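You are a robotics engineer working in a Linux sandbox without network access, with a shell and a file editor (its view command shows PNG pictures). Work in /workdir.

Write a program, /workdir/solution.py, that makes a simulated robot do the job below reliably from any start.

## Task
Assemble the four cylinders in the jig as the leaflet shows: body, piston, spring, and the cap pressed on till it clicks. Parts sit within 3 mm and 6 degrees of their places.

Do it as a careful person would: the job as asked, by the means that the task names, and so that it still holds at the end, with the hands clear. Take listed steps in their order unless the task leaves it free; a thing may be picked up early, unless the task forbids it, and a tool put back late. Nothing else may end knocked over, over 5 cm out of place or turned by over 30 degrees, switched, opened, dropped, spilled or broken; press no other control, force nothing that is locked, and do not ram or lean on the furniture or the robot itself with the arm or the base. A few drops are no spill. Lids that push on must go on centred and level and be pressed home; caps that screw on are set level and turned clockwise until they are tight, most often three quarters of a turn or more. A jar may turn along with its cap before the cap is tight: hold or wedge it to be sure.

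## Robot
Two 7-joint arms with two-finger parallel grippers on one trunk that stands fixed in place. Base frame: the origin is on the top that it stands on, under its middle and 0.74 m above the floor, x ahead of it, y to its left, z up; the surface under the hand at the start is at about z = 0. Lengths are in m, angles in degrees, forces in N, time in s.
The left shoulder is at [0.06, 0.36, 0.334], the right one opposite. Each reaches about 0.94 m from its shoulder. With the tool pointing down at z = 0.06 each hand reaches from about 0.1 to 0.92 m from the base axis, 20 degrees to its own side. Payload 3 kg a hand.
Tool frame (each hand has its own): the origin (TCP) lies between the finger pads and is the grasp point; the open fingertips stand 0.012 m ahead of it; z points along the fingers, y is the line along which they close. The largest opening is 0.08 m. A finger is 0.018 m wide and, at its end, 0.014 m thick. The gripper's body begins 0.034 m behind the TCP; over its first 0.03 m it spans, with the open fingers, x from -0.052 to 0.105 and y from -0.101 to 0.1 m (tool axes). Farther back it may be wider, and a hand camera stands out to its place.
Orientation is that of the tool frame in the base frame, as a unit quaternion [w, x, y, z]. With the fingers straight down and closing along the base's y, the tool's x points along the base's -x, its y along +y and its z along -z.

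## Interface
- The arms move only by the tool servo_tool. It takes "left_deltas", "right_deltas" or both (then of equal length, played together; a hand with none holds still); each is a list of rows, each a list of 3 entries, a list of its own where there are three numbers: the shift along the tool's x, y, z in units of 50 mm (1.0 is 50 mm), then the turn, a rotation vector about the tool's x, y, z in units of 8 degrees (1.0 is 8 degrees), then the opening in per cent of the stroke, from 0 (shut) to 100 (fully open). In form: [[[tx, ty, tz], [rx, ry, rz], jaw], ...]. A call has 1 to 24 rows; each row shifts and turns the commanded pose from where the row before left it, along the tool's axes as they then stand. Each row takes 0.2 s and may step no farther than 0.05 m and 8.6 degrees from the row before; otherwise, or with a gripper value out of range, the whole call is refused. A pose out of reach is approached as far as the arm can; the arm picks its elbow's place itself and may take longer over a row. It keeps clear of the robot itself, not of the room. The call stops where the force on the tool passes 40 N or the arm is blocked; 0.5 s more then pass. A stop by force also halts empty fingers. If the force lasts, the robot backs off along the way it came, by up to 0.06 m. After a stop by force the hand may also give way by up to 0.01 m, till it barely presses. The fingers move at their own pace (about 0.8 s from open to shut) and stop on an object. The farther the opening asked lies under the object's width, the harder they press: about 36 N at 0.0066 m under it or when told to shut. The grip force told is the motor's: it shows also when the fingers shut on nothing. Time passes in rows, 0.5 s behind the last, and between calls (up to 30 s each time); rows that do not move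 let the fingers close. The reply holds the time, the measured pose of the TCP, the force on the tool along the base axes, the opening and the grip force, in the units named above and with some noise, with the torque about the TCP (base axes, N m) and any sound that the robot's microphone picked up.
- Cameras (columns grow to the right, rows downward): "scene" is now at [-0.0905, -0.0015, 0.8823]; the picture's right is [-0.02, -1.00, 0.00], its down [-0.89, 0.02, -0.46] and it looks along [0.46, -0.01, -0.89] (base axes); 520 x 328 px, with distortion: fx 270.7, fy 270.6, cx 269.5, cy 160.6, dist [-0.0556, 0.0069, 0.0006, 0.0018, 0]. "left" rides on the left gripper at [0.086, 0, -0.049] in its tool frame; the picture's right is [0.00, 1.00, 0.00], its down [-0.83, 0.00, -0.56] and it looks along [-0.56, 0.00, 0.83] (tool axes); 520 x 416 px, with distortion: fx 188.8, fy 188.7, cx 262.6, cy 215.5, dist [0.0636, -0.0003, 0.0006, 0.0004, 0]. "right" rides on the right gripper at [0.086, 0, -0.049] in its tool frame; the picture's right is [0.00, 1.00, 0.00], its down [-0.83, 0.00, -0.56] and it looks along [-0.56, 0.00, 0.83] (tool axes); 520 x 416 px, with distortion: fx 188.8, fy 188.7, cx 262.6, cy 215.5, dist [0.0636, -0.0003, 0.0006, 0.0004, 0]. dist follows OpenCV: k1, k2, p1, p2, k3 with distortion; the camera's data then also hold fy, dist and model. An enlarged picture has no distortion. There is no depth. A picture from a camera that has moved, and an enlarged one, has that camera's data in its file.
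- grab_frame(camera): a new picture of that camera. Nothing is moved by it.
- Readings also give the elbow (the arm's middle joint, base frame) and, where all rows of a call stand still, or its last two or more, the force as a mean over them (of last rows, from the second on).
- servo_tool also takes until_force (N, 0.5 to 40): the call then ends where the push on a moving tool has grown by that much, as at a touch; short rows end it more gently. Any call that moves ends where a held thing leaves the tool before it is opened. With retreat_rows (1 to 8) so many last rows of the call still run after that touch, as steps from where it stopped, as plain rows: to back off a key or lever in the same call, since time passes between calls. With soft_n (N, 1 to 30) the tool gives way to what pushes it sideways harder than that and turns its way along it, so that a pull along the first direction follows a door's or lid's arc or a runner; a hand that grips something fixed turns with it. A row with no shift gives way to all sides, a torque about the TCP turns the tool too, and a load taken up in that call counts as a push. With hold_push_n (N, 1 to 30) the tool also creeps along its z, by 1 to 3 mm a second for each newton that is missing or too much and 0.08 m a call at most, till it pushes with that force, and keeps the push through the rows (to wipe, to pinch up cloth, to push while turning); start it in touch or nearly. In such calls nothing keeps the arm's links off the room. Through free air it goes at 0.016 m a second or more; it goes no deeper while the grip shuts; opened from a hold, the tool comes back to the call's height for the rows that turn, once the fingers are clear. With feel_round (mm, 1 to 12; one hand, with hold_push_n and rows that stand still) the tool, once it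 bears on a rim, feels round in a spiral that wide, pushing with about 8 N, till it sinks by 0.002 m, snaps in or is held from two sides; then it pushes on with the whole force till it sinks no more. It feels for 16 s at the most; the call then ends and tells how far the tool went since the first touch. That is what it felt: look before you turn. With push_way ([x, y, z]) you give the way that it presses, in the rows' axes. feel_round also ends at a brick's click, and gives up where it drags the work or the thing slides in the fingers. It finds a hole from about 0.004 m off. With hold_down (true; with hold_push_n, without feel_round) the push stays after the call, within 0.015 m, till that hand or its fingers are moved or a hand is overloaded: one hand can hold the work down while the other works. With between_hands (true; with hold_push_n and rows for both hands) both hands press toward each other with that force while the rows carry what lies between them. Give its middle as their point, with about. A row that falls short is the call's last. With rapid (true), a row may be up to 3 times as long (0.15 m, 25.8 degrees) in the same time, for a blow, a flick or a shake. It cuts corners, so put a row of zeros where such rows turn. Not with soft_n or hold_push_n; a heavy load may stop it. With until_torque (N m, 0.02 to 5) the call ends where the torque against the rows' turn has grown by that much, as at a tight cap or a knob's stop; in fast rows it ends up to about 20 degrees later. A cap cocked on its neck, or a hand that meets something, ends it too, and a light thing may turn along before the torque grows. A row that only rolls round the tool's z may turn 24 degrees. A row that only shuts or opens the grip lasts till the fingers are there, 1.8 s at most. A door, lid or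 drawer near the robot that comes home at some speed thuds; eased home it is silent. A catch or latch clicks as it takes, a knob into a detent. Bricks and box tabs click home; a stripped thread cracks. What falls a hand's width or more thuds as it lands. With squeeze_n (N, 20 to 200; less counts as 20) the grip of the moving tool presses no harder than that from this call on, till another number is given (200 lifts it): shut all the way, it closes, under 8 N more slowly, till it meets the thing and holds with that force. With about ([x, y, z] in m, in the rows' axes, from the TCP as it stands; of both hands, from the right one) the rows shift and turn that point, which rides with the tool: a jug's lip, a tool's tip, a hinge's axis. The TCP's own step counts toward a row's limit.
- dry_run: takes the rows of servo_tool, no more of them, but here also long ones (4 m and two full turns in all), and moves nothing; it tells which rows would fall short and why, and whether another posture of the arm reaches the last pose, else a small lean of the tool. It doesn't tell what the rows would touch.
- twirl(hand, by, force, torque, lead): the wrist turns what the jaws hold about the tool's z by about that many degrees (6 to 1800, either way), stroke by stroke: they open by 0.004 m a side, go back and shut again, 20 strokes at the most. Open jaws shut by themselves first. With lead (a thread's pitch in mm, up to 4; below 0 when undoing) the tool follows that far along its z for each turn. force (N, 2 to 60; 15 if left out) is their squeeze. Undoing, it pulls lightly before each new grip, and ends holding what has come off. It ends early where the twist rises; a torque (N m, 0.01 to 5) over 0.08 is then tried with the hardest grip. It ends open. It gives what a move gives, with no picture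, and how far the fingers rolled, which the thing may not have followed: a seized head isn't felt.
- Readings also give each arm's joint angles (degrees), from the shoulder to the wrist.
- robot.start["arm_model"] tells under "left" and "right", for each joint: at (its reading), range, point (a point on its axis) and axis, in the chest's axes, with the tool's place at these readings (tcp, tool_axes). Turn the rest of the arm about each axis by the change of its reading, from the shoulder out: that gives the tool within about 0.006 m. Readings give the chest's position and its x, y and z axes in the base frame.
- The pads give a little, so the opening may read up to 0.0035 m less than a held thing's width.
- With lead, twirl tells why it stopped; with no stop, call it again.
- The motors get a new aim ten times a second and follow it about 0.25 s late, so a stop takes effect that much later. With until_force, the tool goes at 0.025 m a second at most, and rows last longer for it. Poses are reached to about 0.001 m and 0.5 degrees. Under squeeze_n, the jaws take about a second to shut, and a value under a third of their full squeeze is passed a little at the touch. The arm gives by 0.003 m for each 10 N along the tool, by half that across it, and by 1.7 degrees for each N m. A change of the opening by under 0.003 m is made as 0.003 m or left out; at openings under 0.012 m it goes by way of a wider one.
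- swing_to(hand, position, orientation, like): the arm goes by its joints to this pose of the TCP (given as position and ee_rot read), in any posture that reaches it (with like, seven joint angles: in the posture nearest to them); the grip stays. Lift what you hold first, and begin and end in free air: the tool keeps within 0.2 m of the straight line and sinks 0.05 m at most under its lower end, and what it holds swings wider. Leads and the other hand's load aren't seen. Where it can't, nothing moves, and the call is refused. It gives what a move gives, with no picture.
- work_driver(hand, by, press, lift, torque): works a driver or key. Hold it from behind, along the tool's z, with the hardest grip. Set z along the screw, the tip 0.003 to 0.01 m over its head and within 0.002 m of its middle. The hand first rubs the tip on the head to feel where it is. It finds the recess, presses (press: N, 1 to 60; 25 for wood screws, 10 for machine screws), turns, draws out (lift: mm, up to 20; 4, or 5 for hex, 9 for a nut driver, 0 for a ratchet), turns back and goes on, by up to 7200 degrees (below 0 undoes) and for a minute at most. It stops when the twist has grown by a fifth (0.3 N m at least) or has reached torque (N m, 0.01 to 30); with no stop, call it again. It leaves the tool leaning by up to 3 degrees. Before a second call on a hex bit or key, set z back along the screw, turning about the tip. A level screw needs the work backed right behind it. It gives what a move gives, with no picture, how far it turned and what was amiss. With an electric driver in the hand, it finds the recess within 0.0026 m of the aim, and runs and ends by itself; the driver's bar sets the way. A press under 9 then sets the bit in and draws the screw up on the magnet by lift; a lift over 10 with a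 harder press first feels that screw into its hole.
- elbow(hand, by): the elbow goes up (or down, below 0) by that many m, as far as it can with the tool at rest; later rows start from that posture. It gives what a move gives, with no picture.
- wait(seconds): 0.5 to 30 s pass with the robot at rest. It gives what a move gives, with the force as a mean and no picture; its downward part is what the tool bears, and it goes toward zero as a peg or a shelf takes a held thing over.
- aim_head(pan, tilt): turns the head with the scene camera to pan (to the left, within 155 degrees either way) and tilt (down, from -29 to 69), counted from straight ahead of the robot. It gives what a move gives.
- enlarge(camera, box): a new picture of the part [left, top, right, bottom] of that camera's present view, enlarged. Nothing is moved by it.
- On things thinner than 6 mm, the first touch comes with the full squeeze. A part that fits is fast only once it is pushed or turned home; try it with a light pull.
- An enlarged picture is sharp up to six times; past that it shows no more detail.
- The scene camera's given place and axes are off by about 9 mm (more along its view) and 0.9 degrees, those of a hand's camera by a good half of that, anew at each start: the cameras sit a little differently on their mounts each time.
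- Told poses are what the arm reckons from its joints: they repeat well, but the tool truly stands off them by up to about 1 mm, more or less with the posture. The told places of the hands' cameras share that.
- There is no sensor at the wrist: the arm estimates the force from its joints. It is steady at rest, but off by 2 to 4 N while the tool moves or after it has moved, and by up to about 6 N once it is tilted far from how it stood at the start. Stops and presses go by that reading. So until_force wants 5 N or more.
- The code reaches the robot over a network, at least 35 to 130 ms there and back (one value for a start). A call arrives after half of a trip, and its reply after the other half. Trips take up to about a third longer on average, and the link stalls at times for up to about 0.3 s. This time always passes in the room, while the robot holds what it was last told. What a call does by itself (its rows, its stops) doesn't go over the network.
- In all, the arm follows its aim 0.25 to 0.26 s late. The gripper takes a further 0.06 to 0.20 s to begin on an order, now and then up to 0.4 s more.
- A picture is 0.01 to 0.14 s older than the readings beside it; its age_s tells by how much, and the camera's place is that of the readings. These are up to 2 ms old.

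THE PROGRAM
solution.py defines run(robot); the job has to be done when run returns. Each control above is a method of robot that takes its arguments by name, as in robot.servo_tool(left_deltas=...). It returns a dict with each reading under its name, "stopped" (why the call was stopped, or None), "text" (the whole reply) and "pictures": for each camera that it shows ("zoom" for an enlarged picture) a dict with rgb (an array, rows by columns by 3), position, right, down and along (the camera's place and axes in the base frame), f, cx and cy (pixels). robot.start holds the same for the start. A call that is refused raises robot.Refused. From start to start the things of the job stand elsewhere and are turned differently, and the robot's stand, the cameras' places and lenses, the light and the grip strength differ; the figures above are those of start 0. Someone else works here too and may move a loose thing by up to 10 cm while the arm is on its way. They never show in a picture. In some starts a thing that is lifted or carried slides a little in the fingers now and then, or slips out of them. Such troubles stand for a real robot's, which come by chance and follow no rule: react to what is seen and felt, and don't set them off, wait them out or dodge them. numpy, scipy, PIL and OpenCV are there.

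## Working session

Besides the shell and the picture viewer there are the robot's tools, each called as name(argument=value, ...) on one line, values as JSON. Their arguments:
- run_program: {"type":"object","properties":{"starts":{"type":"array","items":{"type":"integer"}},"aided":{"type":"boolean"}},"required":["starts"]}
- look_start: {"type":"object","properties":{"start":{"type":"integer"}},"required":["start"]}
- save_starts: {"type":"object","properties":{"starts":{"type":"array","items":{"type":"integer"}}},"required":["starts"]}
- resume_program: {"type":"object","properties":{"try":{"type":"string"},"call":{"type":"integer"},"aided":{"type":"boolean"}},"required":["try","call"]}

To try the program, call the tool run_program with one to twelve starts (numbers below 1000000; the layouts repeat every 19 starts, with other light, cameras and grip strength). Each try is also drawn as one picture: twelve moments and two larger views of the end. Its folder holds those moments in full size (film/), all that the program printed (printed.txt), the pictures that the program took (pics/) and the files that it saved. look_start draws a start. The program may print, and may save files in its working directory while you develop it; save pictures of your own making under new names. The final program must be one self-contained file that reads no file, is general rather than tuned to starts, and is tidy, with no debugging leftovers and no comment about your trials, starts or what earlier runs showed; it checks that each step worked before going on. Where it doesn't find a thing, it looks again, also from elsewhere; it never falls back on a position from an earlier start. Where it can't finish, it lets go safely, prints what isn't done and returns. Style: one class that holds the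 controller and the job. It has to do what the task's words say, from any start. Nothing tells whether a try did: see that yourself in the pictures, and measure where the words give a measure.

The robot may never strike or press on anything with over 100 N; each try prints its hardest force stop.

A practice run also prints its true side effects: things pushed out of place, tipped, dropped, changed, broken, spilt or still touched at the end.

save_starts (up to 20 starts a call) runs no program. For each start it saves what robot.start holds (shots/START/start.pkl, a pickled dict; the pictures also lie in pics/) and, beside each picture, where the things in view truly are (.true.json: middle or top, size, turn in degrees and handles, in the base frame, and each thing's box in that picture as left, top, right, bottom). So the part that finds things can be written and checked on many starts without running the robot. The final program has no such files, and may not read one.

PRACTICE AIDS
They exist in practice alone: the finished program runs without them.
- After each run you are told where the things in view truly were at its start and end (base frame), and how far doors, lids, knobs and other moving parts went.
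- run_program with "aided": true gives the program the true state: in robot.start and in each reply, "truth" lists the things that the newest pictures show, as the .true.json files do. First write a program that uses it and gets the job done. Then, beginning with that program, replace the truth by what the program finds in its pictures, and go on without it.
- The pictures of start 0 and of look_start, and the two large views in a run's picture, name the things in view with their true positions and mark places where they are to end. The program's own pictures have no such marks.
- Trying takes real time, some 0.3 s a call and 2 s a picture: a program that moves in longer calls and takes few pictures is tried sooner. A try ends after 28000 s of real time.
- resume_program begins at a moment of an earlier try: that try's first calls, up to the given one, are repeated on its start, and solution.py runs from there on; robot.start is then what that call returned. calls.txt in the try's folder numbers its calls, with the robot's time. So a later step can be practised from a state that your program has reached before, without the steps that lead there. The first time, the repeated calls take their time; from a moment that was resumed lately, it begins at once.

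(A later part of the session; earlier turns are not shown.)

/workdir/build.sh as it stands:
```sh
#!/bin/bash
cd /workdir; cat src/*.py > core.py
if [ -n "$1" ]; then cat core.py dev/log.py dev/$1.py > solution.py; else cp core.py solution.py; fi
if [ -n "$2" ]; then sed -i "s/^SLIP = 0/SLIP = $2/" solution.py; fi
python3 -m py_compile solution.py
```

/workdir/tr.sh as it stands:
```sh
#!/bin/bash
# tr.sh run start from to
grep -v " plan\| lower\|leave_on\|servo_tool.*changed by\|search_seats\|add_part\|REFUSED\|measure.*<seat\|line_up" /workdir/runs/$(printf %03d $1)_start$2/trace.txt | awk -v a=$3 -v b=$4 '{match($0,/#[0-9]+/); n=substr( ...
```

run_program(starts=[152,153,154,155,156,157,158,159,160,161,162,163], aided=true)

```text
start 152: the program ran to its end; ended at 849 s after 540 calls; force stops 0; side effects: none; picture: runs/037_start152/film.png
truly, at the start (base frame, m): black cylinder body middle [0.368, 0.18, 0.041], turned -90.0 degrees; small silver piston middle [0.397, -0.223, 0.024], turned -91.0 degrees; red cylinder body middle [0.431, 0.343, 0.017], turned -89.0 degrees; large black piston middle [0.277, -0.22, 0.024], turned -91.0 degrees; return spring middle [0.521, -0.101, 0.007], turned -16.0 degrees; silver cylinder body middle [0.287, 0.341, 0.017], turned -89.0 degrees; large black piston middle [0.457, -0.225, 0.024], turned -91.0 degrees; black cylinder body middle [0.359, 0.342, 0.017], turned -89.0 degrees; small silver piston middle [0.337, -0.222, 0.024], turned -91.0 degrees; return spring middle [0.512, 0.03, 0.007], turned 144.0 degrees; blue end cap middle [0.219, -0.415, 0.01], turned -87.0 degrees; blue end cap middle [0.287, -0.412, 0.01], turned -87.0 degrees; blue end cap middle [0.355, -0.408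, 0.01], turned -87.0 degrees; blue end cap middle [0.423, -0.405, 0.01], turned -87.0 degrees; leaflet middle [0.652, -0.111, 0.133], turned -90.0 degrees; pressure gauge middle [0.473, 0.437, 0.027], turned -90.0 degrees
truly, at the end (base frame, m): black cylinder body middle [0.298, 0.082, 0.027], turned -75.0 degrees; small silver piston middle [0.299, -0.122, 0.037], turned -90.0 degrees; return spring middle [0.299, -0.122, 0.029], turned -51.0 degrees; red cylinder body middle [0.298, 0.013, 0.027], turned 164.0 degrees; return spring middle [0.298, -0.053, 0.029], turned -76.0 degrees; silver cylinder body middle [0.298, -0.054, 0.027], turned 106.0 degrees; large black piston middle [0.298, -0.054, 0.037], turned -76.0 degrees; return spring middle [0.297, 0.081, 0.029], turned 115.0 degrees; black cylinder body middle [0.299, -0.122, 0.027], turned 147.0 degrees; return spring middle [0.297, 0.012, 0.029], turned 98.0 degrees; blue end cap middle [0.298, -0.054, 0.042], turned -116.0 degrees; blue end cap middle [0.298, 0.014, 0.043], turned 78.0 degrees; blue end cap middle [0.298, 0.082, 0.043], turned 107.0 degrees; blue end cap middle [0.299, -0.122, 0.043], turned -102.0 degrees
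stacks [4, 4, 4, 4] pressed [0, 1, 2, 3] calls 540 pics 137 time 848.5 bumps 0 grip@299 put_down@357 measure@369 examine@369 measure@371 examine@371

start 153: the program ran to its end; ended at 872 s after 548 calls; force stops 0; side effects: none; picture: runs/037_start153/film.png
truly, at the start (base frame, m): black cylinder body middle [0.368, 0.28, 0.041], turned -90.0 degrees; small silver piston middle [0.357, -0.155, 0.024], turned -89.0 degrees; red cylinder body middle [0.533, 0.422, 0.017], turned -74.0 degrees; large black piston middle [0.237, -0.157, 0.024], turned -89.0 degrees; return spring middle [0.515, 0.034, 0.007], turned 80.0 degrees; silver cylinder body middle [0.394, 0.382, 0.017], turned -74.0 degrees; large black piston middle [0.417, -0.154, 0.024], turned -89.0 degrees; black cylinder body middle [0.463, 0.402, 0.017], turned -74.0 degrees; small silver piston middle [0.297, -0.156, 0.024], turned -89.0 degrees; blue end cap middle [0.184, -0.272, 0.01], turned -92.0 degrees; blue end cap middle [0.252, -0.275, 0.01], turned -92.0 degrees; blue end cap middle [0.319, -0.278, 0.01], turned -92.0 degrees; blue end cap middle [0.387, -0.281, 0.01], turned -92.0 degrees; leaflet middle [0.649, 0.011, 0.133], turned -89.0 degrees; pressure gauge middle [0.473, 0.537, 0.027], turned -90.0 degrees; spring holder middle [0.413, 0.08, 0.009], turned -90.0 degrees
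truly, at the end (base frame, m): black cylinder body middle [0.298, 0.182, 0.027], turned -119.0 degrees; small silver piston middle [0.298, -0.022, 0.037], turned -90.0 degrees; red cylinder body middle [0.298, 0.115, 0.027], turned -132.0 degrees; return spring middle [0.298, 0.114, 0.029], turned -116.0 degrees; silver cylinder body middle [0.298, 0.046, 0.027], turned -119.0 degrees; black cylinder body middle [0.298, -0.022, 0.027], turned -136.0 degrees; return spring middle [0.298, -0.02, 0.029], turned -6.0 degrees; blue end cap middle [0.298, -0.022, 0.043], turned -30.0 degrees; blue end cap middle [0.298, 0.182, 0.042], turned -47.0 degrees; blue end cap middle [0.298, 0.115, 0.042], turned -107.0 degrees; blue end cap middle [0.297, 0.046, 0.043], turned -30.0 degrees
stacks [4, 4, 4, 4] pressed [0, 1, 2, 3] calls 548 pics 135 time 871.9 bumps 0 put_down@324 put_down@365

start 154: the program ran to its end; ended at 890 s after 570 calls; force stops 0; side effects: none; picture: runs/037_start154/film.png
truly, at the start (base frame, m): black cylinder body middle [0.368, -0.02, 0.041], turned -90.0 degrees; small silver piston middle [0.428, -0.44, 0.024], turned -89.0 degrees; return spring middle [0.437, 0.095, 0.01], turned -91.0 degrees; red cylinder body middle [0.405, 0.117, 0.017], turned -91.0 degrees; large black piston middle [0.308, -0.442, 0.024], turned -89.0 degrees; silver cylinder body middle [0.261, 0.119, 0.017], turned -91.0 degrees; large black piston middle [0.488, -0.44, 0.024], turned -89.0 degrees; return spring middle [0.483, -0.168, 0.007], turned 33.0 degrees; black cylinder body middle [0.333, 0.118, 0.017], turned -91.0 degrees; small silver piston middle [0.368, -0.441, 0.024], turned -89.0 degrees; return spring middle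 [0.507, -0.661, 0.007], turned 70.0 degrees; blue end cap middle [0.232, -0.559, 0.01], turned -98.0 degrees; blue end cap middle [0.299, -0.568, 0.01], turned -98.0 degrees; blue end cap middle [0.367, -0.577, 0.01], turned -98.0 degrees; blue end cap middle [0.434, -0.586, 0.01], turned -98.0 degrees; long green tray middle [0.398, -0.441, 0.005], turned -89.0 degrees
truly, at the end (base frame, m): black cylinder body middle [0.298, -0.118, 0.027], turned -87.0 degrees; small silver piston middle [0.298, -0.321, 0.037], turned -61.0 degrees; return spring middle [0.299, -0.321, 0.029], turned -159.0 degrees; red cylinder body middle [0.298, -0.186, 0.027], turned -136.0 degrees; return spring middle [0.296, -0.118, 0.029], turned -162.0 degrees; silver cylinder body middle [0.299, -0.253, 0.027], turned -104.0 degrees; black cylinder body middle [0.298, -0.321, 0.027], turned -33.0 degrees; blue end cap middle [0.298, -0.118, 0.043], turned -6.0 degrees; blue end cap middle [0.298, -0.186, 0.043], turned -36.0 degrees; blue end cap middle [0.299, -0.253, 0.043], turned -37.0 degrees; blue end cap middle [0.298, -0.322, 0.043], turned -38.0 degrees
stacks [4, 4, 4, 4] pressed [0, 1, 2, 3] calls 570 pics 136 time 889.5 bumps 0 put_down@372

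start 155: the program ran to its end; ended at 821 s after 515 calls; force stops 0; side effects: none; picture: runs/037_start155/film.png
truly, at the start (base frame, m): black cylinder body middle [0.368, 0.18, 0.041], turned -90.0 degrees; small silver piston middle [0.318, -0.262, 0.024], turned -98.0 degrees; return spring middle [0.49, 0.386, 0.007], turned -73.0 degrees; red cylinder body middle [0.406, 0.308, 0.017], turned -96.0 degrees; large black piston middle [0.2, -0.244, 0.024], turned -98.0 degrees; silver cylinder body middle [0.263, 0.322, 0.017], turned -96.0 degrees; large black piston middle [0.378, -0.271, 0.024], turned -98.0 degrees; return spring middle [0.464, -0.088, 0.007], turned -82.0 degrees; black cylinder body middle [0.334, 0.315, 0.017], turned -96.0 degrees; small silver piston middle [0.259, -0.253, 0.024], turned -98.0 degrees; blue end cap middle [0.272, -0.403, 0.01], turned -93.0 degrees; blue end cap middle [0.34, -0.407, 0.01], turned -93.0 degrees; blue end cap middle [0.408, -0.411, 0.01], turned -93.0 degrees; blue end cap middle [0.476, -0.415, 0.01], turned -93.0 degrees; leaflet middle [0.642, -0.08, 0.133], turned -90.0 degrees; pressure gauge middle [0.473, 0.437, 0.027], turned -90.0 degrees
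truly, at the end (base frame, m): black cylinder body middle [0.298, 0.081, 0.027], turned -120.0 degrees; small silver piston middle [0.298, -0.121, 0.037], turned -112.0 degrees; return spring middle [0.298, -0.12, 0.029], turned 172.0 degrees; red cylinder body middle [0.299, 0.014, 0.027], turned -156.0 degrees; silver cylinder body middle [0.299, -0.054, 0.027], turned -65.0 degrees; return spring middle [0.299, -0.053, 0.029], turned -81.0 degrees; black cylinder body middle [0.298, -0.122, 0.027], turned -66.0 degrees; return spring middle [0.299, 0.081, 0.029], turned 9.0 degrees; blue end cap middle [0.298, 0.081, 0.042], turned -138.0 degrees; blue end cap middle [0.299, 0.014, 0.042], turned 163.0 degrees; blue end cap middle [0.299, -0.054, 0.043], turned 146.0 degrees; blue end cap middle [0.298, -0.121, 0.043], turned -78.0 degrees
stacks [4, 4, 4, 4] pressed [0, 1, 2, 3] calls 515 pics 132 time 820.6 bumps 0 grip@337 ease_off@497

start 156: the program ran to its end; ended at 816 s after 504 calls; force stops 0; side effects: none; picture: runs/037_start156/film.png
truly, at the start (base frame, m): black cylinder body middle [0.368, 0.23, 0.041], turned -90.0 degrees; small silver piston middle [0.346, -0.186, 0.024], turned -85.0 degrees; red cylinder body middle [0.361, 0.339, 0.017], turned -108.0 degrees; large black piston middle [0.227, -0.196, 0.024], turned -85.0 degrees; return spring middle [0.506, 0.133, 0.007], turned 158.0 degrees; silver cylinder body middle [0.224, 0.382, 0.017], turned -108.0 degrees; large black piston middle [0.406, -0.181, 0.024], turned -85.0 degrees; black cylinder body middle [0.292, 0.36, 0.017], turned -108.0 degrees; small silver piston middle [0.287, -0.191, 0.024], turned -85.0 degrees; return spring middle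 [0.446, -0.216, 0.017], turned -48.0 degrees; blue end cap middle [0.285, -0.318, 0.01], turned -101.0 degrees; blue end cap middle [0.352, -0.331, 0.01], turned -101.0 degrees; blue end cap middle [0.419, -0.344, 0.01], turned -101.0 degrees; blue end cap middle [0.485, -0.357, 0.01], turned -101.0 degrees; leaflet middle [0.647, -0.027, 0.133], turned -91.0 degrees; pressure gauge middle [0.473, 0.487, 0.027], turned -90.0 degrees
truly, at the end (base frame, m): black cylinder body middle [0.298, 0.132, 0.027], turned -75.0 degrees; return spring middle [0.297, 0.063, 0.029], turned 10.0 degrees; red cylinder body middle [0.298, 0.063, 0.027], turned -137.0 degrees; return spring middle [0.298, -0.004, 0.029], turned 159.0 degrees; silver cylinder body middle [0.298, -0.004, 0.027], turned -74.0 degrees; large black piston middle [0.298, 0.063, 0.037], turned -40.0 degrees; return spring middle [0.298, 0.131, 0.029], turned 175.0 degrees; black cylinder body middle [0.298, -0.072, 0.027], turned -77.0 degrees; small silver piston middle [0.298, -0.072, 0.037], turned -71.0 degrees; return spring middle [0.299, -0.072, 0.029], turned -44.0 degrees; blue end cap middle [0.298, 0.132, 0.043], turned -147.0 degrees; blue end cap middle [0.298, 0.063, 0.042], turned -86.0 degrees; blue end cap middle [0.299, -0.004, 0.043], turned -12.0 degrees; blue end cap middle [0.298, -0.072, 0.043], turned -102.0 degrees
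stacks [4, 4, 4, 4] pressed [0, 1, 2, 3] calls 504 pics 129 time 816.4 bumps 0

start 157: the program ran to its end; ended at 1056 s after 614 calls; force stops 0; side effects: none; picture: runs/037_start157/film.png
truly, at the start (base frame, m): black cylinder body middle [0.388, 0.181, 0.043], turned 93.0 degrees; small silver piston middle [0.404, -0.262, 0.024], turned -90.0 degrees; red cylinder body middle [0.469, 0.305, 0.017], turned -80.0 degrees; large black piston middle [0.284, -0.261, 0.024], turned -90.0 degrees; return spring middle [0.484, -0.006, 0.007], turned 131.0 degrees; silver cylinder body middle [0.327, 0.28, 0.017], turned -80.0 degrees; large black piston middle [0.464, -0.262, 0.024], turned -90.0 degrees; return spring middle [0.575, -0.365, 0.007], turned 88.0 degrees; black cylinder body middle [0.398, 0.292, 0.017], turned -80.0 degrees; small silver piston middle [0.344, -0.261, 0.024], turned -90.0 degrees; return spring middle [0.374, -0.316, 0.007], turned -6.0 degrees; blue end cap middle [0.316, -0.39, 0.01], turned -89.0 degrees; blue end cap middle [0.384, -0.389, 0.01], turned -89.0 degrees; blue end cap middle [0.452, -0.387, 0.01], turned -89.0 degrees; blue end cap middle [0.52, -0.386, 0.01], turned -89.0 degrees; pressure gauge middle [0.473, 0.437, 0.027], turned -90.0 degrees
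truly, at the end (base frame, m): black cylinder body middle [0.299, 0.082, 0.027], turned 73.0 degrees; small silver piston middle [0.297, -0.123, 0.037], turned -60.0 degrees; return spring middle [0.298, 0.083, 0.029], turned 152.0 degrees; red cylinder body middle [0.298, 0.013, 0.027], turned -4.0 degrees; return spring middle [0.298, 0.014, 0.029], turned 117.0 degrees; silver cylinder body middle [0.298, -0.055, 0.027], turned -80.0 degrees; large black piston middle [0.298, -0.055, 0.037], turned -46.0 degrees; return spring middle [0.297, -0.122, 0.029], turned -22.0 degrees; black cylinder body middle [0.297, -0.122, 0.027], turned -129.0 degrees; blue end cap middle [0.299, 0.082, 0.043], turned -149.0 degrees; blue end cap middle [0.298, 0.013, 0.043], turned -164.0 degrees; blue end cap middle [0.298, -0.055, 0.042], turned 1.0 degrees; blue end cap middle [0.297, -0.122, 0.043], turned -12.0 degrees
stacks [4, 4, 4, 4] pressed [0, 1, 2, 3] calls 614 pics 151 time 1055.5 bumps 0 grip@174 examine@188 put_down@352 grip@386 grip@410 put_down@434

start 158: the program ran to its end; ended at 839 s after 515 calls; force stops 0; side effects: none; picture: runs/037_start158/film.png
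truly, at the start (base frame, m): black cylinder body middle [0.375, 0.281, 0.041], turned -85.0 degrees; small silver piston middle [0.339, -0.136, 0.024], turned -80.0 degrees; red cylinder body middle [0.443, 0.42, 0.017], turned -68.0 degrees; large black piston middle [0.221, -0.157, 0.024], turned -80.0 degrees; return spring middle [0.515, 0.184, 0.007], turned -172.0 degrees; silver cylinder body middle [0.31, 0.367, 0.017], turned -68.0 degrees; large black piston middle [0.398, -0.126, 0.024], turned -80.0 degrees; return spring middle [0.467, -0.059, 0.007], turned -96.0 degrees; black cylinder body middle [0.377, 0.393, 0.017], turned -68.0 degrees; small silver piston middle [0.28, -0.146, 0.024], turned -80.0 degrees; return spring middle [0.369, 0.03, 0.007], turned 33.0 degrees; blue end cap middle [0.232, -0.309, 0.01], turned -81.0 degrees; blue end cap middle [0.299, -0.298, 0.01], turned -81.0 degrees; blue end cap middle [0.367, -0.287, 0.01], turned -81.0 degrees; blue end cap middle [0.434, -0.276, 0.01], turned -81.0 degrees; leaflet middle [0.646, 0.026, 0.133], turned -92.0 degrees
truly, at the end (base frame, m): black cylinder body middle [0.297, 0.183, 0.027], turned -56.0 degrees; red cylinder body middle [0.298, 0.115, 0.027], turned -130.0 degrees; return spring middle [0.297, 0.116, 0.029], turned 118.0 degrees; silver cylinder body middle [0.298, 0.046, 0.027], turned -25.0 degrees; return spring middle [0.298, 0.047, 0.029], turned -65.0 degrees; black cylinder body middle [0.298, -0.021, 0.027], turned -37.0 degrees; small silver piston middle [0.298, -0.021, 0.037], turned -85.0 degrees; return spring middle [0.297, 0.182, 0.029], turned 37.0 degrees; blue end cap middle [0.298, -0.021, 0.043], turned -111.0 degrees; blue end cap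 middle [0.298, 0.115, 0.043], turned -96.0 degrees; blue end cap middle [0.297, 0.183, 0.043], turned 115.0 degrees; blue end cap middle [0.298, 0.046, 0.042], turned -21.0 degrees
stacks [4, 4, 4, 4] pressed [0, 1, 2, 3] calls 515 pics 129 time 838.7 bumps 0

start 159: the program ran to its end; ended at 798 s after 504 calls; force stops 0; side effects: none; picture: runs/037_start159/film.png
truly, at the start (base frame, m): black cylinder body middle [0.368, 0.18, 0.041], turned -90.0 degrees; small silver piston middle [0.33, -0.215, 0.024], turned -84.0 degrees; red cylinder body middle [0.458, 0.327, 0.017], turned -90.0 degrees; large black piston middle [0.211, -0.227, 0.024], turned -84.0 degrees; return spring middle [0.536, 0.281, 0.007], turned -65.0 degrees; silver cylinder body middle [0.314, 0.327, 0.017], turned -90.0 degrees; large black piston middle [0.39, -0.21, 0.024], turned -84.0 degrees; black cylinder body middle [0.386, 0.327, 0.017], turned -90.0 degrees; small silver piston middle [0.271, -0.221, 0.024], turned -84.0 degrees; return spring middle [0.364, -0.427, 0.007], turned -163.0 degrees; blue end cap middle [0.288, -0.359, 0.01], turned -91.0 degrees; blue end cap middle [0.356, -0.36, 0.01], turned -91.0 degrees; blue end cap middle [0.424, -0.362, 0.01], turned -91.0 degrees; blue end cap middle [0.492, -0.363, 0.01], turned -91.0 degrees; leaflet middle [0.634, -0.082, 0.133], turned -89.0 degrees; pressure gauge middle [0.473, 0.437, 0.027], turned -90.0 degrees
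truly, at the end (base frame, m): black cylinder body middle [0.298, 0.081, 0.027], turned -135.0 degrees; return spring middle [0.299, 0.013, 0.029], turned 169.0 degrees; red cylinder body middle [0.298, 0.014, 0.027], turned -45.0 degrees; return spring middle [0.298, -0.123, 0.029], turned -137.0 degrees; silver cylinder body middle [0.297, -0.054, 0.027], turned 76.0 degrees; large black piston middle [0.298, 0.014, 0.037], turned -55.0 degrees; return spring middle [0.299, 0.083, 0.029], turned -81.0 degrees; black cylinder body middle [0.298, -0.122, 0.027], turned 109.0 degrees; small silver piston middle [0.298, -0.122, 0.037], turned -55.0 degrees; blue end cap middle [0.298, 0.081, 0.043], turned -137.0 degrees; blue end cap middle [0.298, 0.014, 0.043], turned -77.0 degrees; blue end cap middle [0.297, -0.054, 0.043], turned -152.0 degrees; blue end cap middle [0.298, -0.122, 0.043], turned -76.0 degrees
stacks [4, 4, 4, 4] pressed [0, 1, 2, 3] calls 504 pics 129 time 798.1 bumps 0

start 160: the program ran to its end; ended at 870 s after 538 calls; force stops 0; side effects: none; picture: runs/037_start160/film.png
truly, at the start (base frame, m): black cylinder body middle [0.368, 0.23, 0.041], turned -90.0 degrees; small silver piston middle [0.427, -0.205, 0.024], turned -94.0 degrees; red cylinder body middle [0.431, 0.363, 0.017], turned -95.0 degrees; large black piston middle [0.307, -0.196, 0.024], turned -94.0 degrees; return spring middle [0.486, 0.268, 0.011], turned 65.0 degrees; silver cylinder body middle [0.287, 0.376, 0.017], turned -95.0 degrees; large black piston middle [0.486, -0.21, 0.024], turned -94.0 degrees; return spring middle [0.418, 0.146, 0.007], turned -122.0 degrees; black cylinder body middle [0.359, 0.369, 0.017],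 turned -95.0 degrees; small silver piston middle [0.367, -0.201, 0.024], turned -94.0 degrees; return spring middle [0.37, -0.061, 0.007], turned -100.0 degrees; blue end cap middle [0.271, -0.335, 0.01], turned -101.0 degrees; blue end cap middle [0.338, -0.348, 0.01], turned -101.0 degrees; blue end cap middle [0.405, -0.361, 0.01], turned -101.0 degrees; blue end cap middle [0.472, -0.373, 0.01], turned -101.0 degrees; leaflet middle [0.642, -0.03, 0.133], turned -90.0 degrees
truly, at the end (base frame, m): black cylinder body middle [0.298, 0.132, 0.027], turned -70.0 degrees; small silver piston middle [0.298, -0.072, 0.037], turned -80.0 degrees; return spring middle [0.299, 0.063, 0.029], turned -25.0 degrees; red cylinder body middle [0.298, 0.064, 0.027], turned -111.0 degrees; silver cylinder body middle [0.298, -0.005, 0.027], turned -66.0 degrees; return spring middle [0.297, 0.132, 0.029], turned -120.0 degrees; black cylinder body middle [0.298, -0.072, 0.027], turned -110.0 degrees; return spring middle [0.298, -0.071, 0.029], turned -18.0 degrees; blue end cap middle [0.298, 0.132, 0.042], turned -116.0 degrees; blue end cap middle [0.298, 0.064, 0.043], turned -85.0 degrees; blue end cap middle [0.298, -0.005, 0.043], turned -160.0 degrees; blue end cap middle [0.298, -0.072, 0.042], turned 154.0 degrees
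stacks [4, 4, 4, 4] pressed [0, 1, 2, 3] calls 538 pics 132 time 870.3 bumps 0 ease_off@325 put_down@357

start 161: the program ran to its end; ended at 925 s after 601 calls; force stops 0; side effects: none; picture: runs/037_start161/film.png
truly, at the start (base frame, m): black cylinder body middle [0.318, 0.28, 0.041], turned -90.0 degrees; small silver piston middle [0.31, -0.155, 0.024], turned -90.0 degrees; return spring middle [0.389, -0.056, 0.007], turned 129.0 degrees; red cylinder body middle [0.456, 0.389, 0.017], turned -91.0 degrees; large black piston middle [0.19, -0.155, 0.024], turned -90.0 degrees; return spring middle [0.301, 0.112, 0.007], turned -167.0 degrees; silver cylinder body middle [0.312, 0.391, 0.017], turned -91.0 degrees; large black piston middle [0.37, -0.154, 0.024], turned -90.0 degrees; return spring middle [0.446, 0.102, 0.007], turned 20.0 degrees; black cylinder body middle [0.384, 0.39, 0.017], turned -91.0 degrees; small silver piston middle [0.25, -0.155, 0.024], turned -90.0 degrees; blue end cap middle [0.212, -0.305, 0.01], turned -81.0 degrees; blue end cap middle [0.279, -0.294, 0.01], turned -81.0 degrees; blue end cap middle [0.347, -0.284, 0.01], turned -81.0 degrees; blue end cap middle [0.414, -0.274, 0.01], turned -81.0 degrees; leaflet middle [0.592, 0.02, 0.133], turned -90.0 degrees
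truly, at the end (base frame, m): black cylinder body middle [0.247, 0.182, 0.027], turned -60.0 degrees; small silver piston middle [0.247, -0.022, 0.037], turned -75.0 degrees; return spring middle [0.246, 0.047, 0.029], turned 142.0 degrees; red cylinder body middle [0.248, 0.114, 0.027], turned 178.0 degrees; return spring middle [0.247, 0.183, 0.029], turned -166.0 degrees; silver cylinder body middle [0.248, 0.047, 0.027], turned 14.0 degrees; large black piston middle [0.248, 0.047, 0.037], turned -60.0 degrees; return spring middle [0.248, -0.022, 0.029], turned 41.0 degrees; black cylinder body middle [0.247, -0.022, 0.027], turned 78.0 degrees; return spring middle [0.247, 0.115, 0.029], turned -110.0 degrees; blue end cap middle [0.248, 0.047, 0.043], turned -126.0 degrees; blue end cap middle [0.248, 0.114, 0.043], turned 128.0 degrees; blue end cap middle [0.247, 0.183, 0.043], turned -65.0 degrees; blue end cap middle [0.247, -0.022, 0.042], turned -51.0 degrees
stacks [4, 4, 4, 4] pressed [0, 1, 2, 3] calls 601 pics 143 time 925.5 bumps 0 put_down@280

start 162: the program ran to its end; ended at 777 s after 517 calls; force stops 0; side effects: none; picture: runs/037_start162/film.png
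truly, at the start (base frame, m): black cylinder body middle [0.368, 0.28, 0.041], turned -90.0 degrees; small silver piston middle [0.402, -0.134, 0.024], turned -85.0 degrees; red cylinder body middle [0.404, 0.429, 0.017], turned -84.0 degrees; large black piston middle [0.283, -0.145, 0.024], turned -85.0 degrees; silver cylinder body middle [0.261, 0.414, 0.017], turned -84.0 degrees; large black piston middle [0.462, -0.129, 0.024], turned -85.0 degrees; return spring middle [0.485, -0.067, 0.007], turned -156.0 degrees; black cylinder body middle [0.332, 0.421, 0.017], turned -84.0 degrees; small silver piston middle [0.343, -0.139, 0.024], turned -85.0 degrees; blue end cap middle [0.22, -0.279, 0.01], turned -110.0 degrees; blue end cap middle [0.284, -0.302, 0.01], turned -110.0 degrees; blue end cap middle [0.348, -0.326, 0.01], turned -110.0 degrees; blue end cap middle [0.412, -0.349, 0.01], turned -110.0 degrees; leaflet middle [0.642, 0.02, 0.133], turned -90.0 degrees; pressure gauge middle [0.473, 0.537, 0.027], turned -90.0 degrees; spring holder middle [0.413, 0.08, 0.009], turned -90.0 degrees
truly, at the end (base frame, m): black cylinder body middle [0.298, 0.182, 0.027], turned -74.0 degrees; small silver piston middle [0.299, -0.022, 0.037], turned -69.0 degrees; return spring middle [0.297, 0.182, 0.029], turned -102.0 degrees; red cylinder body middle [0.299, 0.114, 0.027], turned -143.0 degrees; return spring middle [0.298, 0.045, 0.029], turned 15.0 degrees; silver cylinder body middle [0.298, 0.046, 0.027], turned -40.0 degrees; large black piston middle [0.298, 0.046, 0.037], turned -40.0 degrees; return spring middle [0.299, -0.023, 0.029], turned 128.0 degrees; black cylinder body middle [0.299, -0.022, 0.027], turned -25.0 degrees;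 blue end cap middle [0.297, 0.182, 0.043], turned -80.0 degrees; blue end cap middle [0.298, 0.114, 0.043], turned 88.0 degrees; blue end cap middle [0.298, 0.046, 0.043], turned -140.0 degrees; blue end cap middle [0.299, -0.022, 0.043], turned -125.0 degrees
stacks [4, 4, 4, 4] pressed [0, 1, 2, 3] calls 517 pics 132 time 776.9 bumps 0 put_down@340

start 163: the program ran to its end; ended at 794 s after 515 calls; force stops 0; side effects: none; picture: runs/037_start163/film.png
truly, at the start (base frame, m): black cylinder body middle [0.375, 0.276, 0.041], turned -89.0 degrees; small silver piston middle [0.335, -0.144, 0.024], turned -90.0 degrees; red cylinder body middle [0.499, 0.418, 0.017], turned -81.0 degrees; large black piston middle [0.215, -0.143, 0.024], turned -90.0 degrees; silver cylinder body middle [0.357, 0.396, 0.017], turned -81.0 degrees; large black piston middle [0.395, -0.144, 0.024], turned -90.0 degrees; return spring middle [0.458, -0.134, 0.007], turned -73.0 degrees; black cylinder body middle [0.428, 0.407, 0.017], turned -81.0 degrees; small silver piston middle [0.275, -0.143, 0.024], turned -90.0 degrees; blue end cap middle [0.202, -0.276, 0.01], turned -110.0 degrees; blue end cap middle [0.266, -0.3, 0.01], turned -110.0 degrees; blue end cap middle [0.33, -0.323, 0.01], turned -110.0 degrees; blue end cap middle [0.394, -0.346, 0.01], turned -110.0 degrees; leaflet middle [0.639, 0.032, 0.133], turned -89.0 degrees; pressure gauge middle [0.473, 0.537, 0.027], turned -90.0 degrees; long grey tray middle [0.428, 0.407, 0.005], turned -81.0 degrees
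truly, at the end (base frame, m): black cylinder body middle [0.298, 0.182, 0.027], turned -119.0 degrees; small silver piston middle [0.299, -0.022, 0.037], turned -89.0 degrees; return spring middle [0.297, 0.114, 0.029], turned -151.0 degrees; red cylinder body middle [0.297, 0.114, 0.027], turned -157.0 degrees; silver cylinder body middle [0.298, 0.046, 0.027], turned -140.0 degrees; black cylinder body middle [0.298, -0.022, 0.027], turned -178.0 degrees; return spring middle [0.3, 0.182, 0.029], turned 27.0 degrees; blue end cap middle [0.298, 0.183, 0.043], turned -91.0 degrees; blue end cap middle [0.297, 0.114, 0.042], turned -155.0 degrees; blue end cap middle [0.299, 0.046, 0.043], turned -94.0 degrees; blue end cap middle [0.299, -0.022, 0.043], turned -80.0 degrees
stacks [4, 4, 4, 4] pressed [0, 1, 2, 3] calls 515 pics 130 time 794.2 bumps 0
```

```bash
cd /workdir && cp -r src src_037 && ./build.sh && cp solution.py solution_037.py && grep -c "truth\|open(\|pickle" solution.py; grep -n "truth\|[^_]open(\|pickle\|#" solution.py | grep -v "# ----" | cut -c1-150; ./tr.sh 037 157 150 200 160 | head -40
```

```text
2
21:# Directions in colour space; the cameras draw brightness more sharply than hue.
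26:# The jig, in the frame of its label strip: x toward the seats, y along their row.
34:# Sections of the round things as (radius, height) in mm, counterclockwise.
47:# The parts: section, colour, a spot on the face that shows it (radius, height), and the grip's height and width.
58:# The score from which on a sighting counts: in a search, at a close look, and for a spring that turns up anew.
61:# The area of new edges (square mm) from which on a spot is worth a close look.
64:# Body, piston, spring and cap: the height of the part's foot where it can first touch and where it is let go,
65:# and the score from which on it counts as seen in its place.
69:# The tilts at which the hand can work just over the bench.
72:# Room (degrees) that each joint should keep from the ends of its range.
78:# The strain of a posture up to which a part is fitted, and what it counts to set a part down for a new grasp instead.
81:# The fingers' opening beyond a part's width, their opening for pressing a cap, and the most lean for going in.
84:# The last stretch of the way to a grasp, which runs along the fingers, and how far their tips stay over the floor.
87:# Where one hand may pass a part to the other, and from how far off the other closes in.
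90:# Tries for each step, and the shift (ahead, aside) and height of the stands for each new search of the whole station.
94:# Views of the label strip for calibrating a hand camera: roll, tilt, distance and shift of the aim.
98:# The map of heights: its corner, its cells' size and number.
105:# The hand as boxes (low and high corner) in the tool frame: body, side block, camera, wrist.grep: /workdir/runs/031_start157/trace.txt: No such file or directory
```

```bash
cd /workdir && cat tr.sh; grep -n "open(" solution.py | cut -c1-120; grep -v "^ *#.* \(travel\|plan_grasp\|lower\|line_up\)" runs/037_start157/trace.txt | cut -c1-210 | sed -n 1,40p
```

```text
#!/bin/bash
# tr.sh run start from to
grep -v " plan\| lower\|leave_on\|servo_tool.*changed by\|search_seats\|add_part\|REFUSED\|measure.*<seat\|line_up" /workdir/runs/$(printf %03d $1)_start$2/trace.txt | awk -v a=$3 -v b=$4 '{match($0,/#[0-9]+/); n=substr($0,RSTART+1,RLENGTH-1)+0; if(n>=a&&n<=b)print}' | grep -v " pick" | sed 's/cpu[0-9.]* //; s/ t=[0-9]*//; s/ax\[0.0, 0.0, 1.0\]/UP/g; s/, q\[[^]]*\]//; s/^ *//; s/measure\[\(left\|right\), \[<[^>]*>\], [^]]*\]/measure \1/; s/grip\[<[^>]*>,/grip[/; s/search_near\[[^]]*\]\]/search_near/; s/-> None //; s/\([0-9]\{2,\}\)\.[0-9]/\1/g' | cut -c1-${5:-200}
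776:            if is_open(thing)]
1477:    def is_open(self, thing):
  #3-18 t=30 cpu0.7 calibrate -> 6
  #60-72 t=86 cpu0.6 calibrate -> 6
wanted ['black body', 'red body', 'silver body', 'black body'] missing {}
#0-113 t=119 cpu43.2 survey[] -> None
    #113-116 t=157 cpu0.2 measure[right, [<black body [386.5, 180.4, 29.9] ax[0.0, 0.0, 1.0]>], 0.0180, -15.0000, q[58, 37, 1, 108, -1, 35, 75]] -> [<black body [387.0, 180.3, 29.9] ax[0.0, 0.0, 1.0]>] | off tr
    #116-122 t=170 cpu0.0 grip[<black body [387.0, 180.3, 29.9] ax[0.0, 0.0, 1.0]>, right, [387.0, 180.3, 57.9], R(yaw -15 tilt 0), q[58, 37, 1, 108, -1, 35, 75]] -> None held <black body [-0.1, -0.0, 27.8] ax[
  #113-122 t=170 cpu2.0 pick[<black body [386.5, 180.4, 29.9] ax[0.0, 0.0, 1.0]>, 0] -> right held <black body [-0.1, -0.0, 27.8] ax[-0.01, 0.0, -1.0]> holds True
    #122-124 t=171 cpu0.2 measure[right, [<seat [298.0, 81.6, 14.0] ax[0.0, 0.0, 1.0]>], 0.0060, -30.0005, q[61, 25, 1, 136, -2, 19, 94]] -> [<seat [298.1, 81.6, 14.0] ax[0.0, 0.0, 1.0]>]
  #131 servo_tool t=181.8 right p=[0.2993, 0.0823, 0.0419] F=[0.7, 0.4, 0.7] op=0.0382/32.6 q=[ 50.  26.  11. 135.   8.  19.  82.] stop=stopped in row 10 (right hand): the force on the tool changed by as mu []
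  #122-131 t=182 cpu0.8 insert[right, 0] -> True
  #131-134 t=185 cpu0.1 leave_on[right, 0] -> None
#113-134 t=185 cpu2.9 add_part[0] -> None stacks [1, 0, 0, 0] clicked []
    #134-136 t=190 cpu0.2 measure[right, [<red body [468.8, 304.2, 3.5] ax[0.0, 0.0, 1.0]>], 0.0180, -30.0000, q[58, 68, 0, 55, 0, 57, 88]] -> [<red body [469.2, 304.2, 3.5] ax[0.0, 0.0, 1.0]>] | off truth [0.2
    #136-142 t=202 cpu0.0 grip[<red body [469.2, 304.2, 3.5] ax[0.0, 0.0, 1.0]>, right, [469.2, 304.2, 31.5], R(yaw -30 tilt 0), q[58, 68, 0, 54, 0, 57, 88]] -> None held <red body [0.2, -0.0, 28.9] ax[0.0, 0.0
  #134-142 t=202 cpu2.0 pick[<red body [468.8, 304.2, 3.5] ax[0.0, 0.0, 1.0]>, 1] -> right held <red body [0.2, -0.0, 28.9] ax[0.0, 0.0, -1.0]> holds True
    #142-144 t=206 cpu0.2 measure[right, [<seat [297.9, 13.6, 14.0] ax[0.0, 0.0, 1.0]>], 0.0060, 45.0002, q[57, 19, 1, 147, 0, 14, 13]] -> [<seat [297.3, 13.7, 14.0] ax[0.0, 0.0, 1.0]>]
  #142-149 t=213 cpu0.7 insert[right, 1] -> True
  #149-152 t=216 cpu0.1 leave_on[right, 1] -> None
#134-152 t=216 cpu2.8 add_part[1] -> None stacks [1, 1, 0, 0] clicked []
    #152-154 t=222 cpu0.2 measure[right, [<silver body [327.2, 279.2, 3.9] ax[0.0, 0.0, 1.0]>], 0.0180, 45.0000, q[66, 49, 1, 90, -1, 40, 23]] -> [<silver body [326.5, 279.3, 3.9] ax[0.0, 0.0, 1.0]>] | off trut
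    #154-160 t=234 cpu0.0 grip[<silver body [326.5, 279.3, 3.9] ax[0.0, 0.0, 1.0]>, right, [326.5, 279.3, 31.9], R(yaw 45 tilt 0), q[67, 49, 1, 90, -1, 40, 23]] -> None held <silver body [-0.5, -0.0, 27.8] ax[0
  #152-160 t=234 cpu2.0 pick[<silver body [327.2, 279.2, 3.9] ax[0.0, 0.0, 1.0]>, 2] -> right held <silver body [-0.5, -0.0, 27.8] ax[0.0, 0.0, -1.0]> holds True
    #160-162 t=236 cpu0.1 measure[right, [<seat [297.8, -54.4, 14.0] ax[0.0, 0.0, 1.0]>], 0.0060, 45.0001, q[51, 15, 1, 157, -1, 9, 8]] -> [<seat [297.3, -54.1, 14.0] ax[0.0, 0.0, 1.0]>]
  #167 servo_tool t=243.2 right p=[0.2979, -0.0543, 0.0418] F=[0.1, 0.5, -1.1] op=0.039/33.0 q=[ 37.  16.  11. 156. -17.   9.  20.] stop=stopped in row 10 (right hand): the force on the tool changed by as mu []
  #160-167 t=243 cpu0.6 insert[right, 2] -> True
  #167-170 t=246 cpu0.1 leave_on[right, 2] -> None
#152-170 t=246 cpu2.7 add_part[2] -> None stacks [1, 1, 1, 0] clicked []
    #170-174 t=255 cpu0.2 measure[right, [<black body [397.9, 291.7, 3.6] ax[0.0, 0.0, 1.0]>], 0.0180, 120.0000, q[68, 63, -4, 63, -10, 63, -49]] -> [<black body [397.3, 291.5, 3.6] ax[0.0, 0.0, 1.0]>] | off tr
    #174-181 t=268 cpu0.0 grip[<black body [397.3, 291.5, 3.6] ax[0.0, 0.0, 1.0]>, right, [397.3, 291.5, 33.5], R(yaw 105 tilt 15), q[65, 65, 0, 58, -10, 69, -35]] -> None held None holds False
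  #170-181 t=268 cpu2.2 pick[<black body [397.9, 291.7, 3.6] ax[0.0, 0.0, 1.0]>, 3] -> right held None holds False
  #181-182 t=270 cpu0.0 search_seats[right, black body, [397.9, 291.7, 3.6]] -> None stacks [1, 1, 1, 0] clicked []
    #188-196 t=289 cpu7.0 examine[left, black body, [388.7, 170.7, 15.0]] -> None nothing
    #196-204 t=303 cpu3.9 examine[left, black body, [338.7, 266.7, 15.0]] -> None <black body [337.2, 269.7, 3.6] ax[0.0, 0.0, 1.0]> | off truth [0.2, -0.3, -0.9] tilt 0
  #182-204 t=303 cpu11.1 search_lost[black body, [397.9, 291.7, 3.6]] -> None found
#170-204 t=303 cpu13.3 add_part[3] -> None stacks [1, 1, 1, 0] clicked []
    #204-206 t=309 cpu0.2 measure[left, [<black body [337.2, 269.7, 3.6] ax[0.0, 0.0, 1.0]>], 0.0180, -26.0273, q[22, 15, -2, 154, -4, 41, -3]] -> [<black body [337.0, 269.6, 3.6] ax[0.0, 0.0, 1.0]>] | off trut
    #206-212 t=321 cpu0.0 grip[<black body [337.0, 269.6, 3.6] ax[0.0, 0.0, 1.0]>, left, [337.0, 269.7, 34.5], R(yaw -26 tilt 30), q[22, 15, -2, 154, -4, 41, -3]] -> None held <black body [-15.2, -0.1, 26.9] ax
  #204-212 t=321 cpu1.6 pick[<black body [337.2, 269.7, 3.6] ax[0.0, 0.0, 1.0]>, 3] -> left held <black body [-15.2, -0.1, 26.9] ax[0.5, 0.0, -0.86]> holds True
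    #212-214 t=327 cpu0.2 measure[left, [<seat [297.7, -122.4, 14.0] ax[0.0, 0.0, 1.0]>], 0.0060, -74.8979, q[65, 40, 0, 103, -5, 67, -6]] -> [<seat [298.0, -122.4, 14.0] ax[0.0, 0.0, 1.0]>]
  #212-219 t=334 cpu0.7 insert[left, 3] -> True
```

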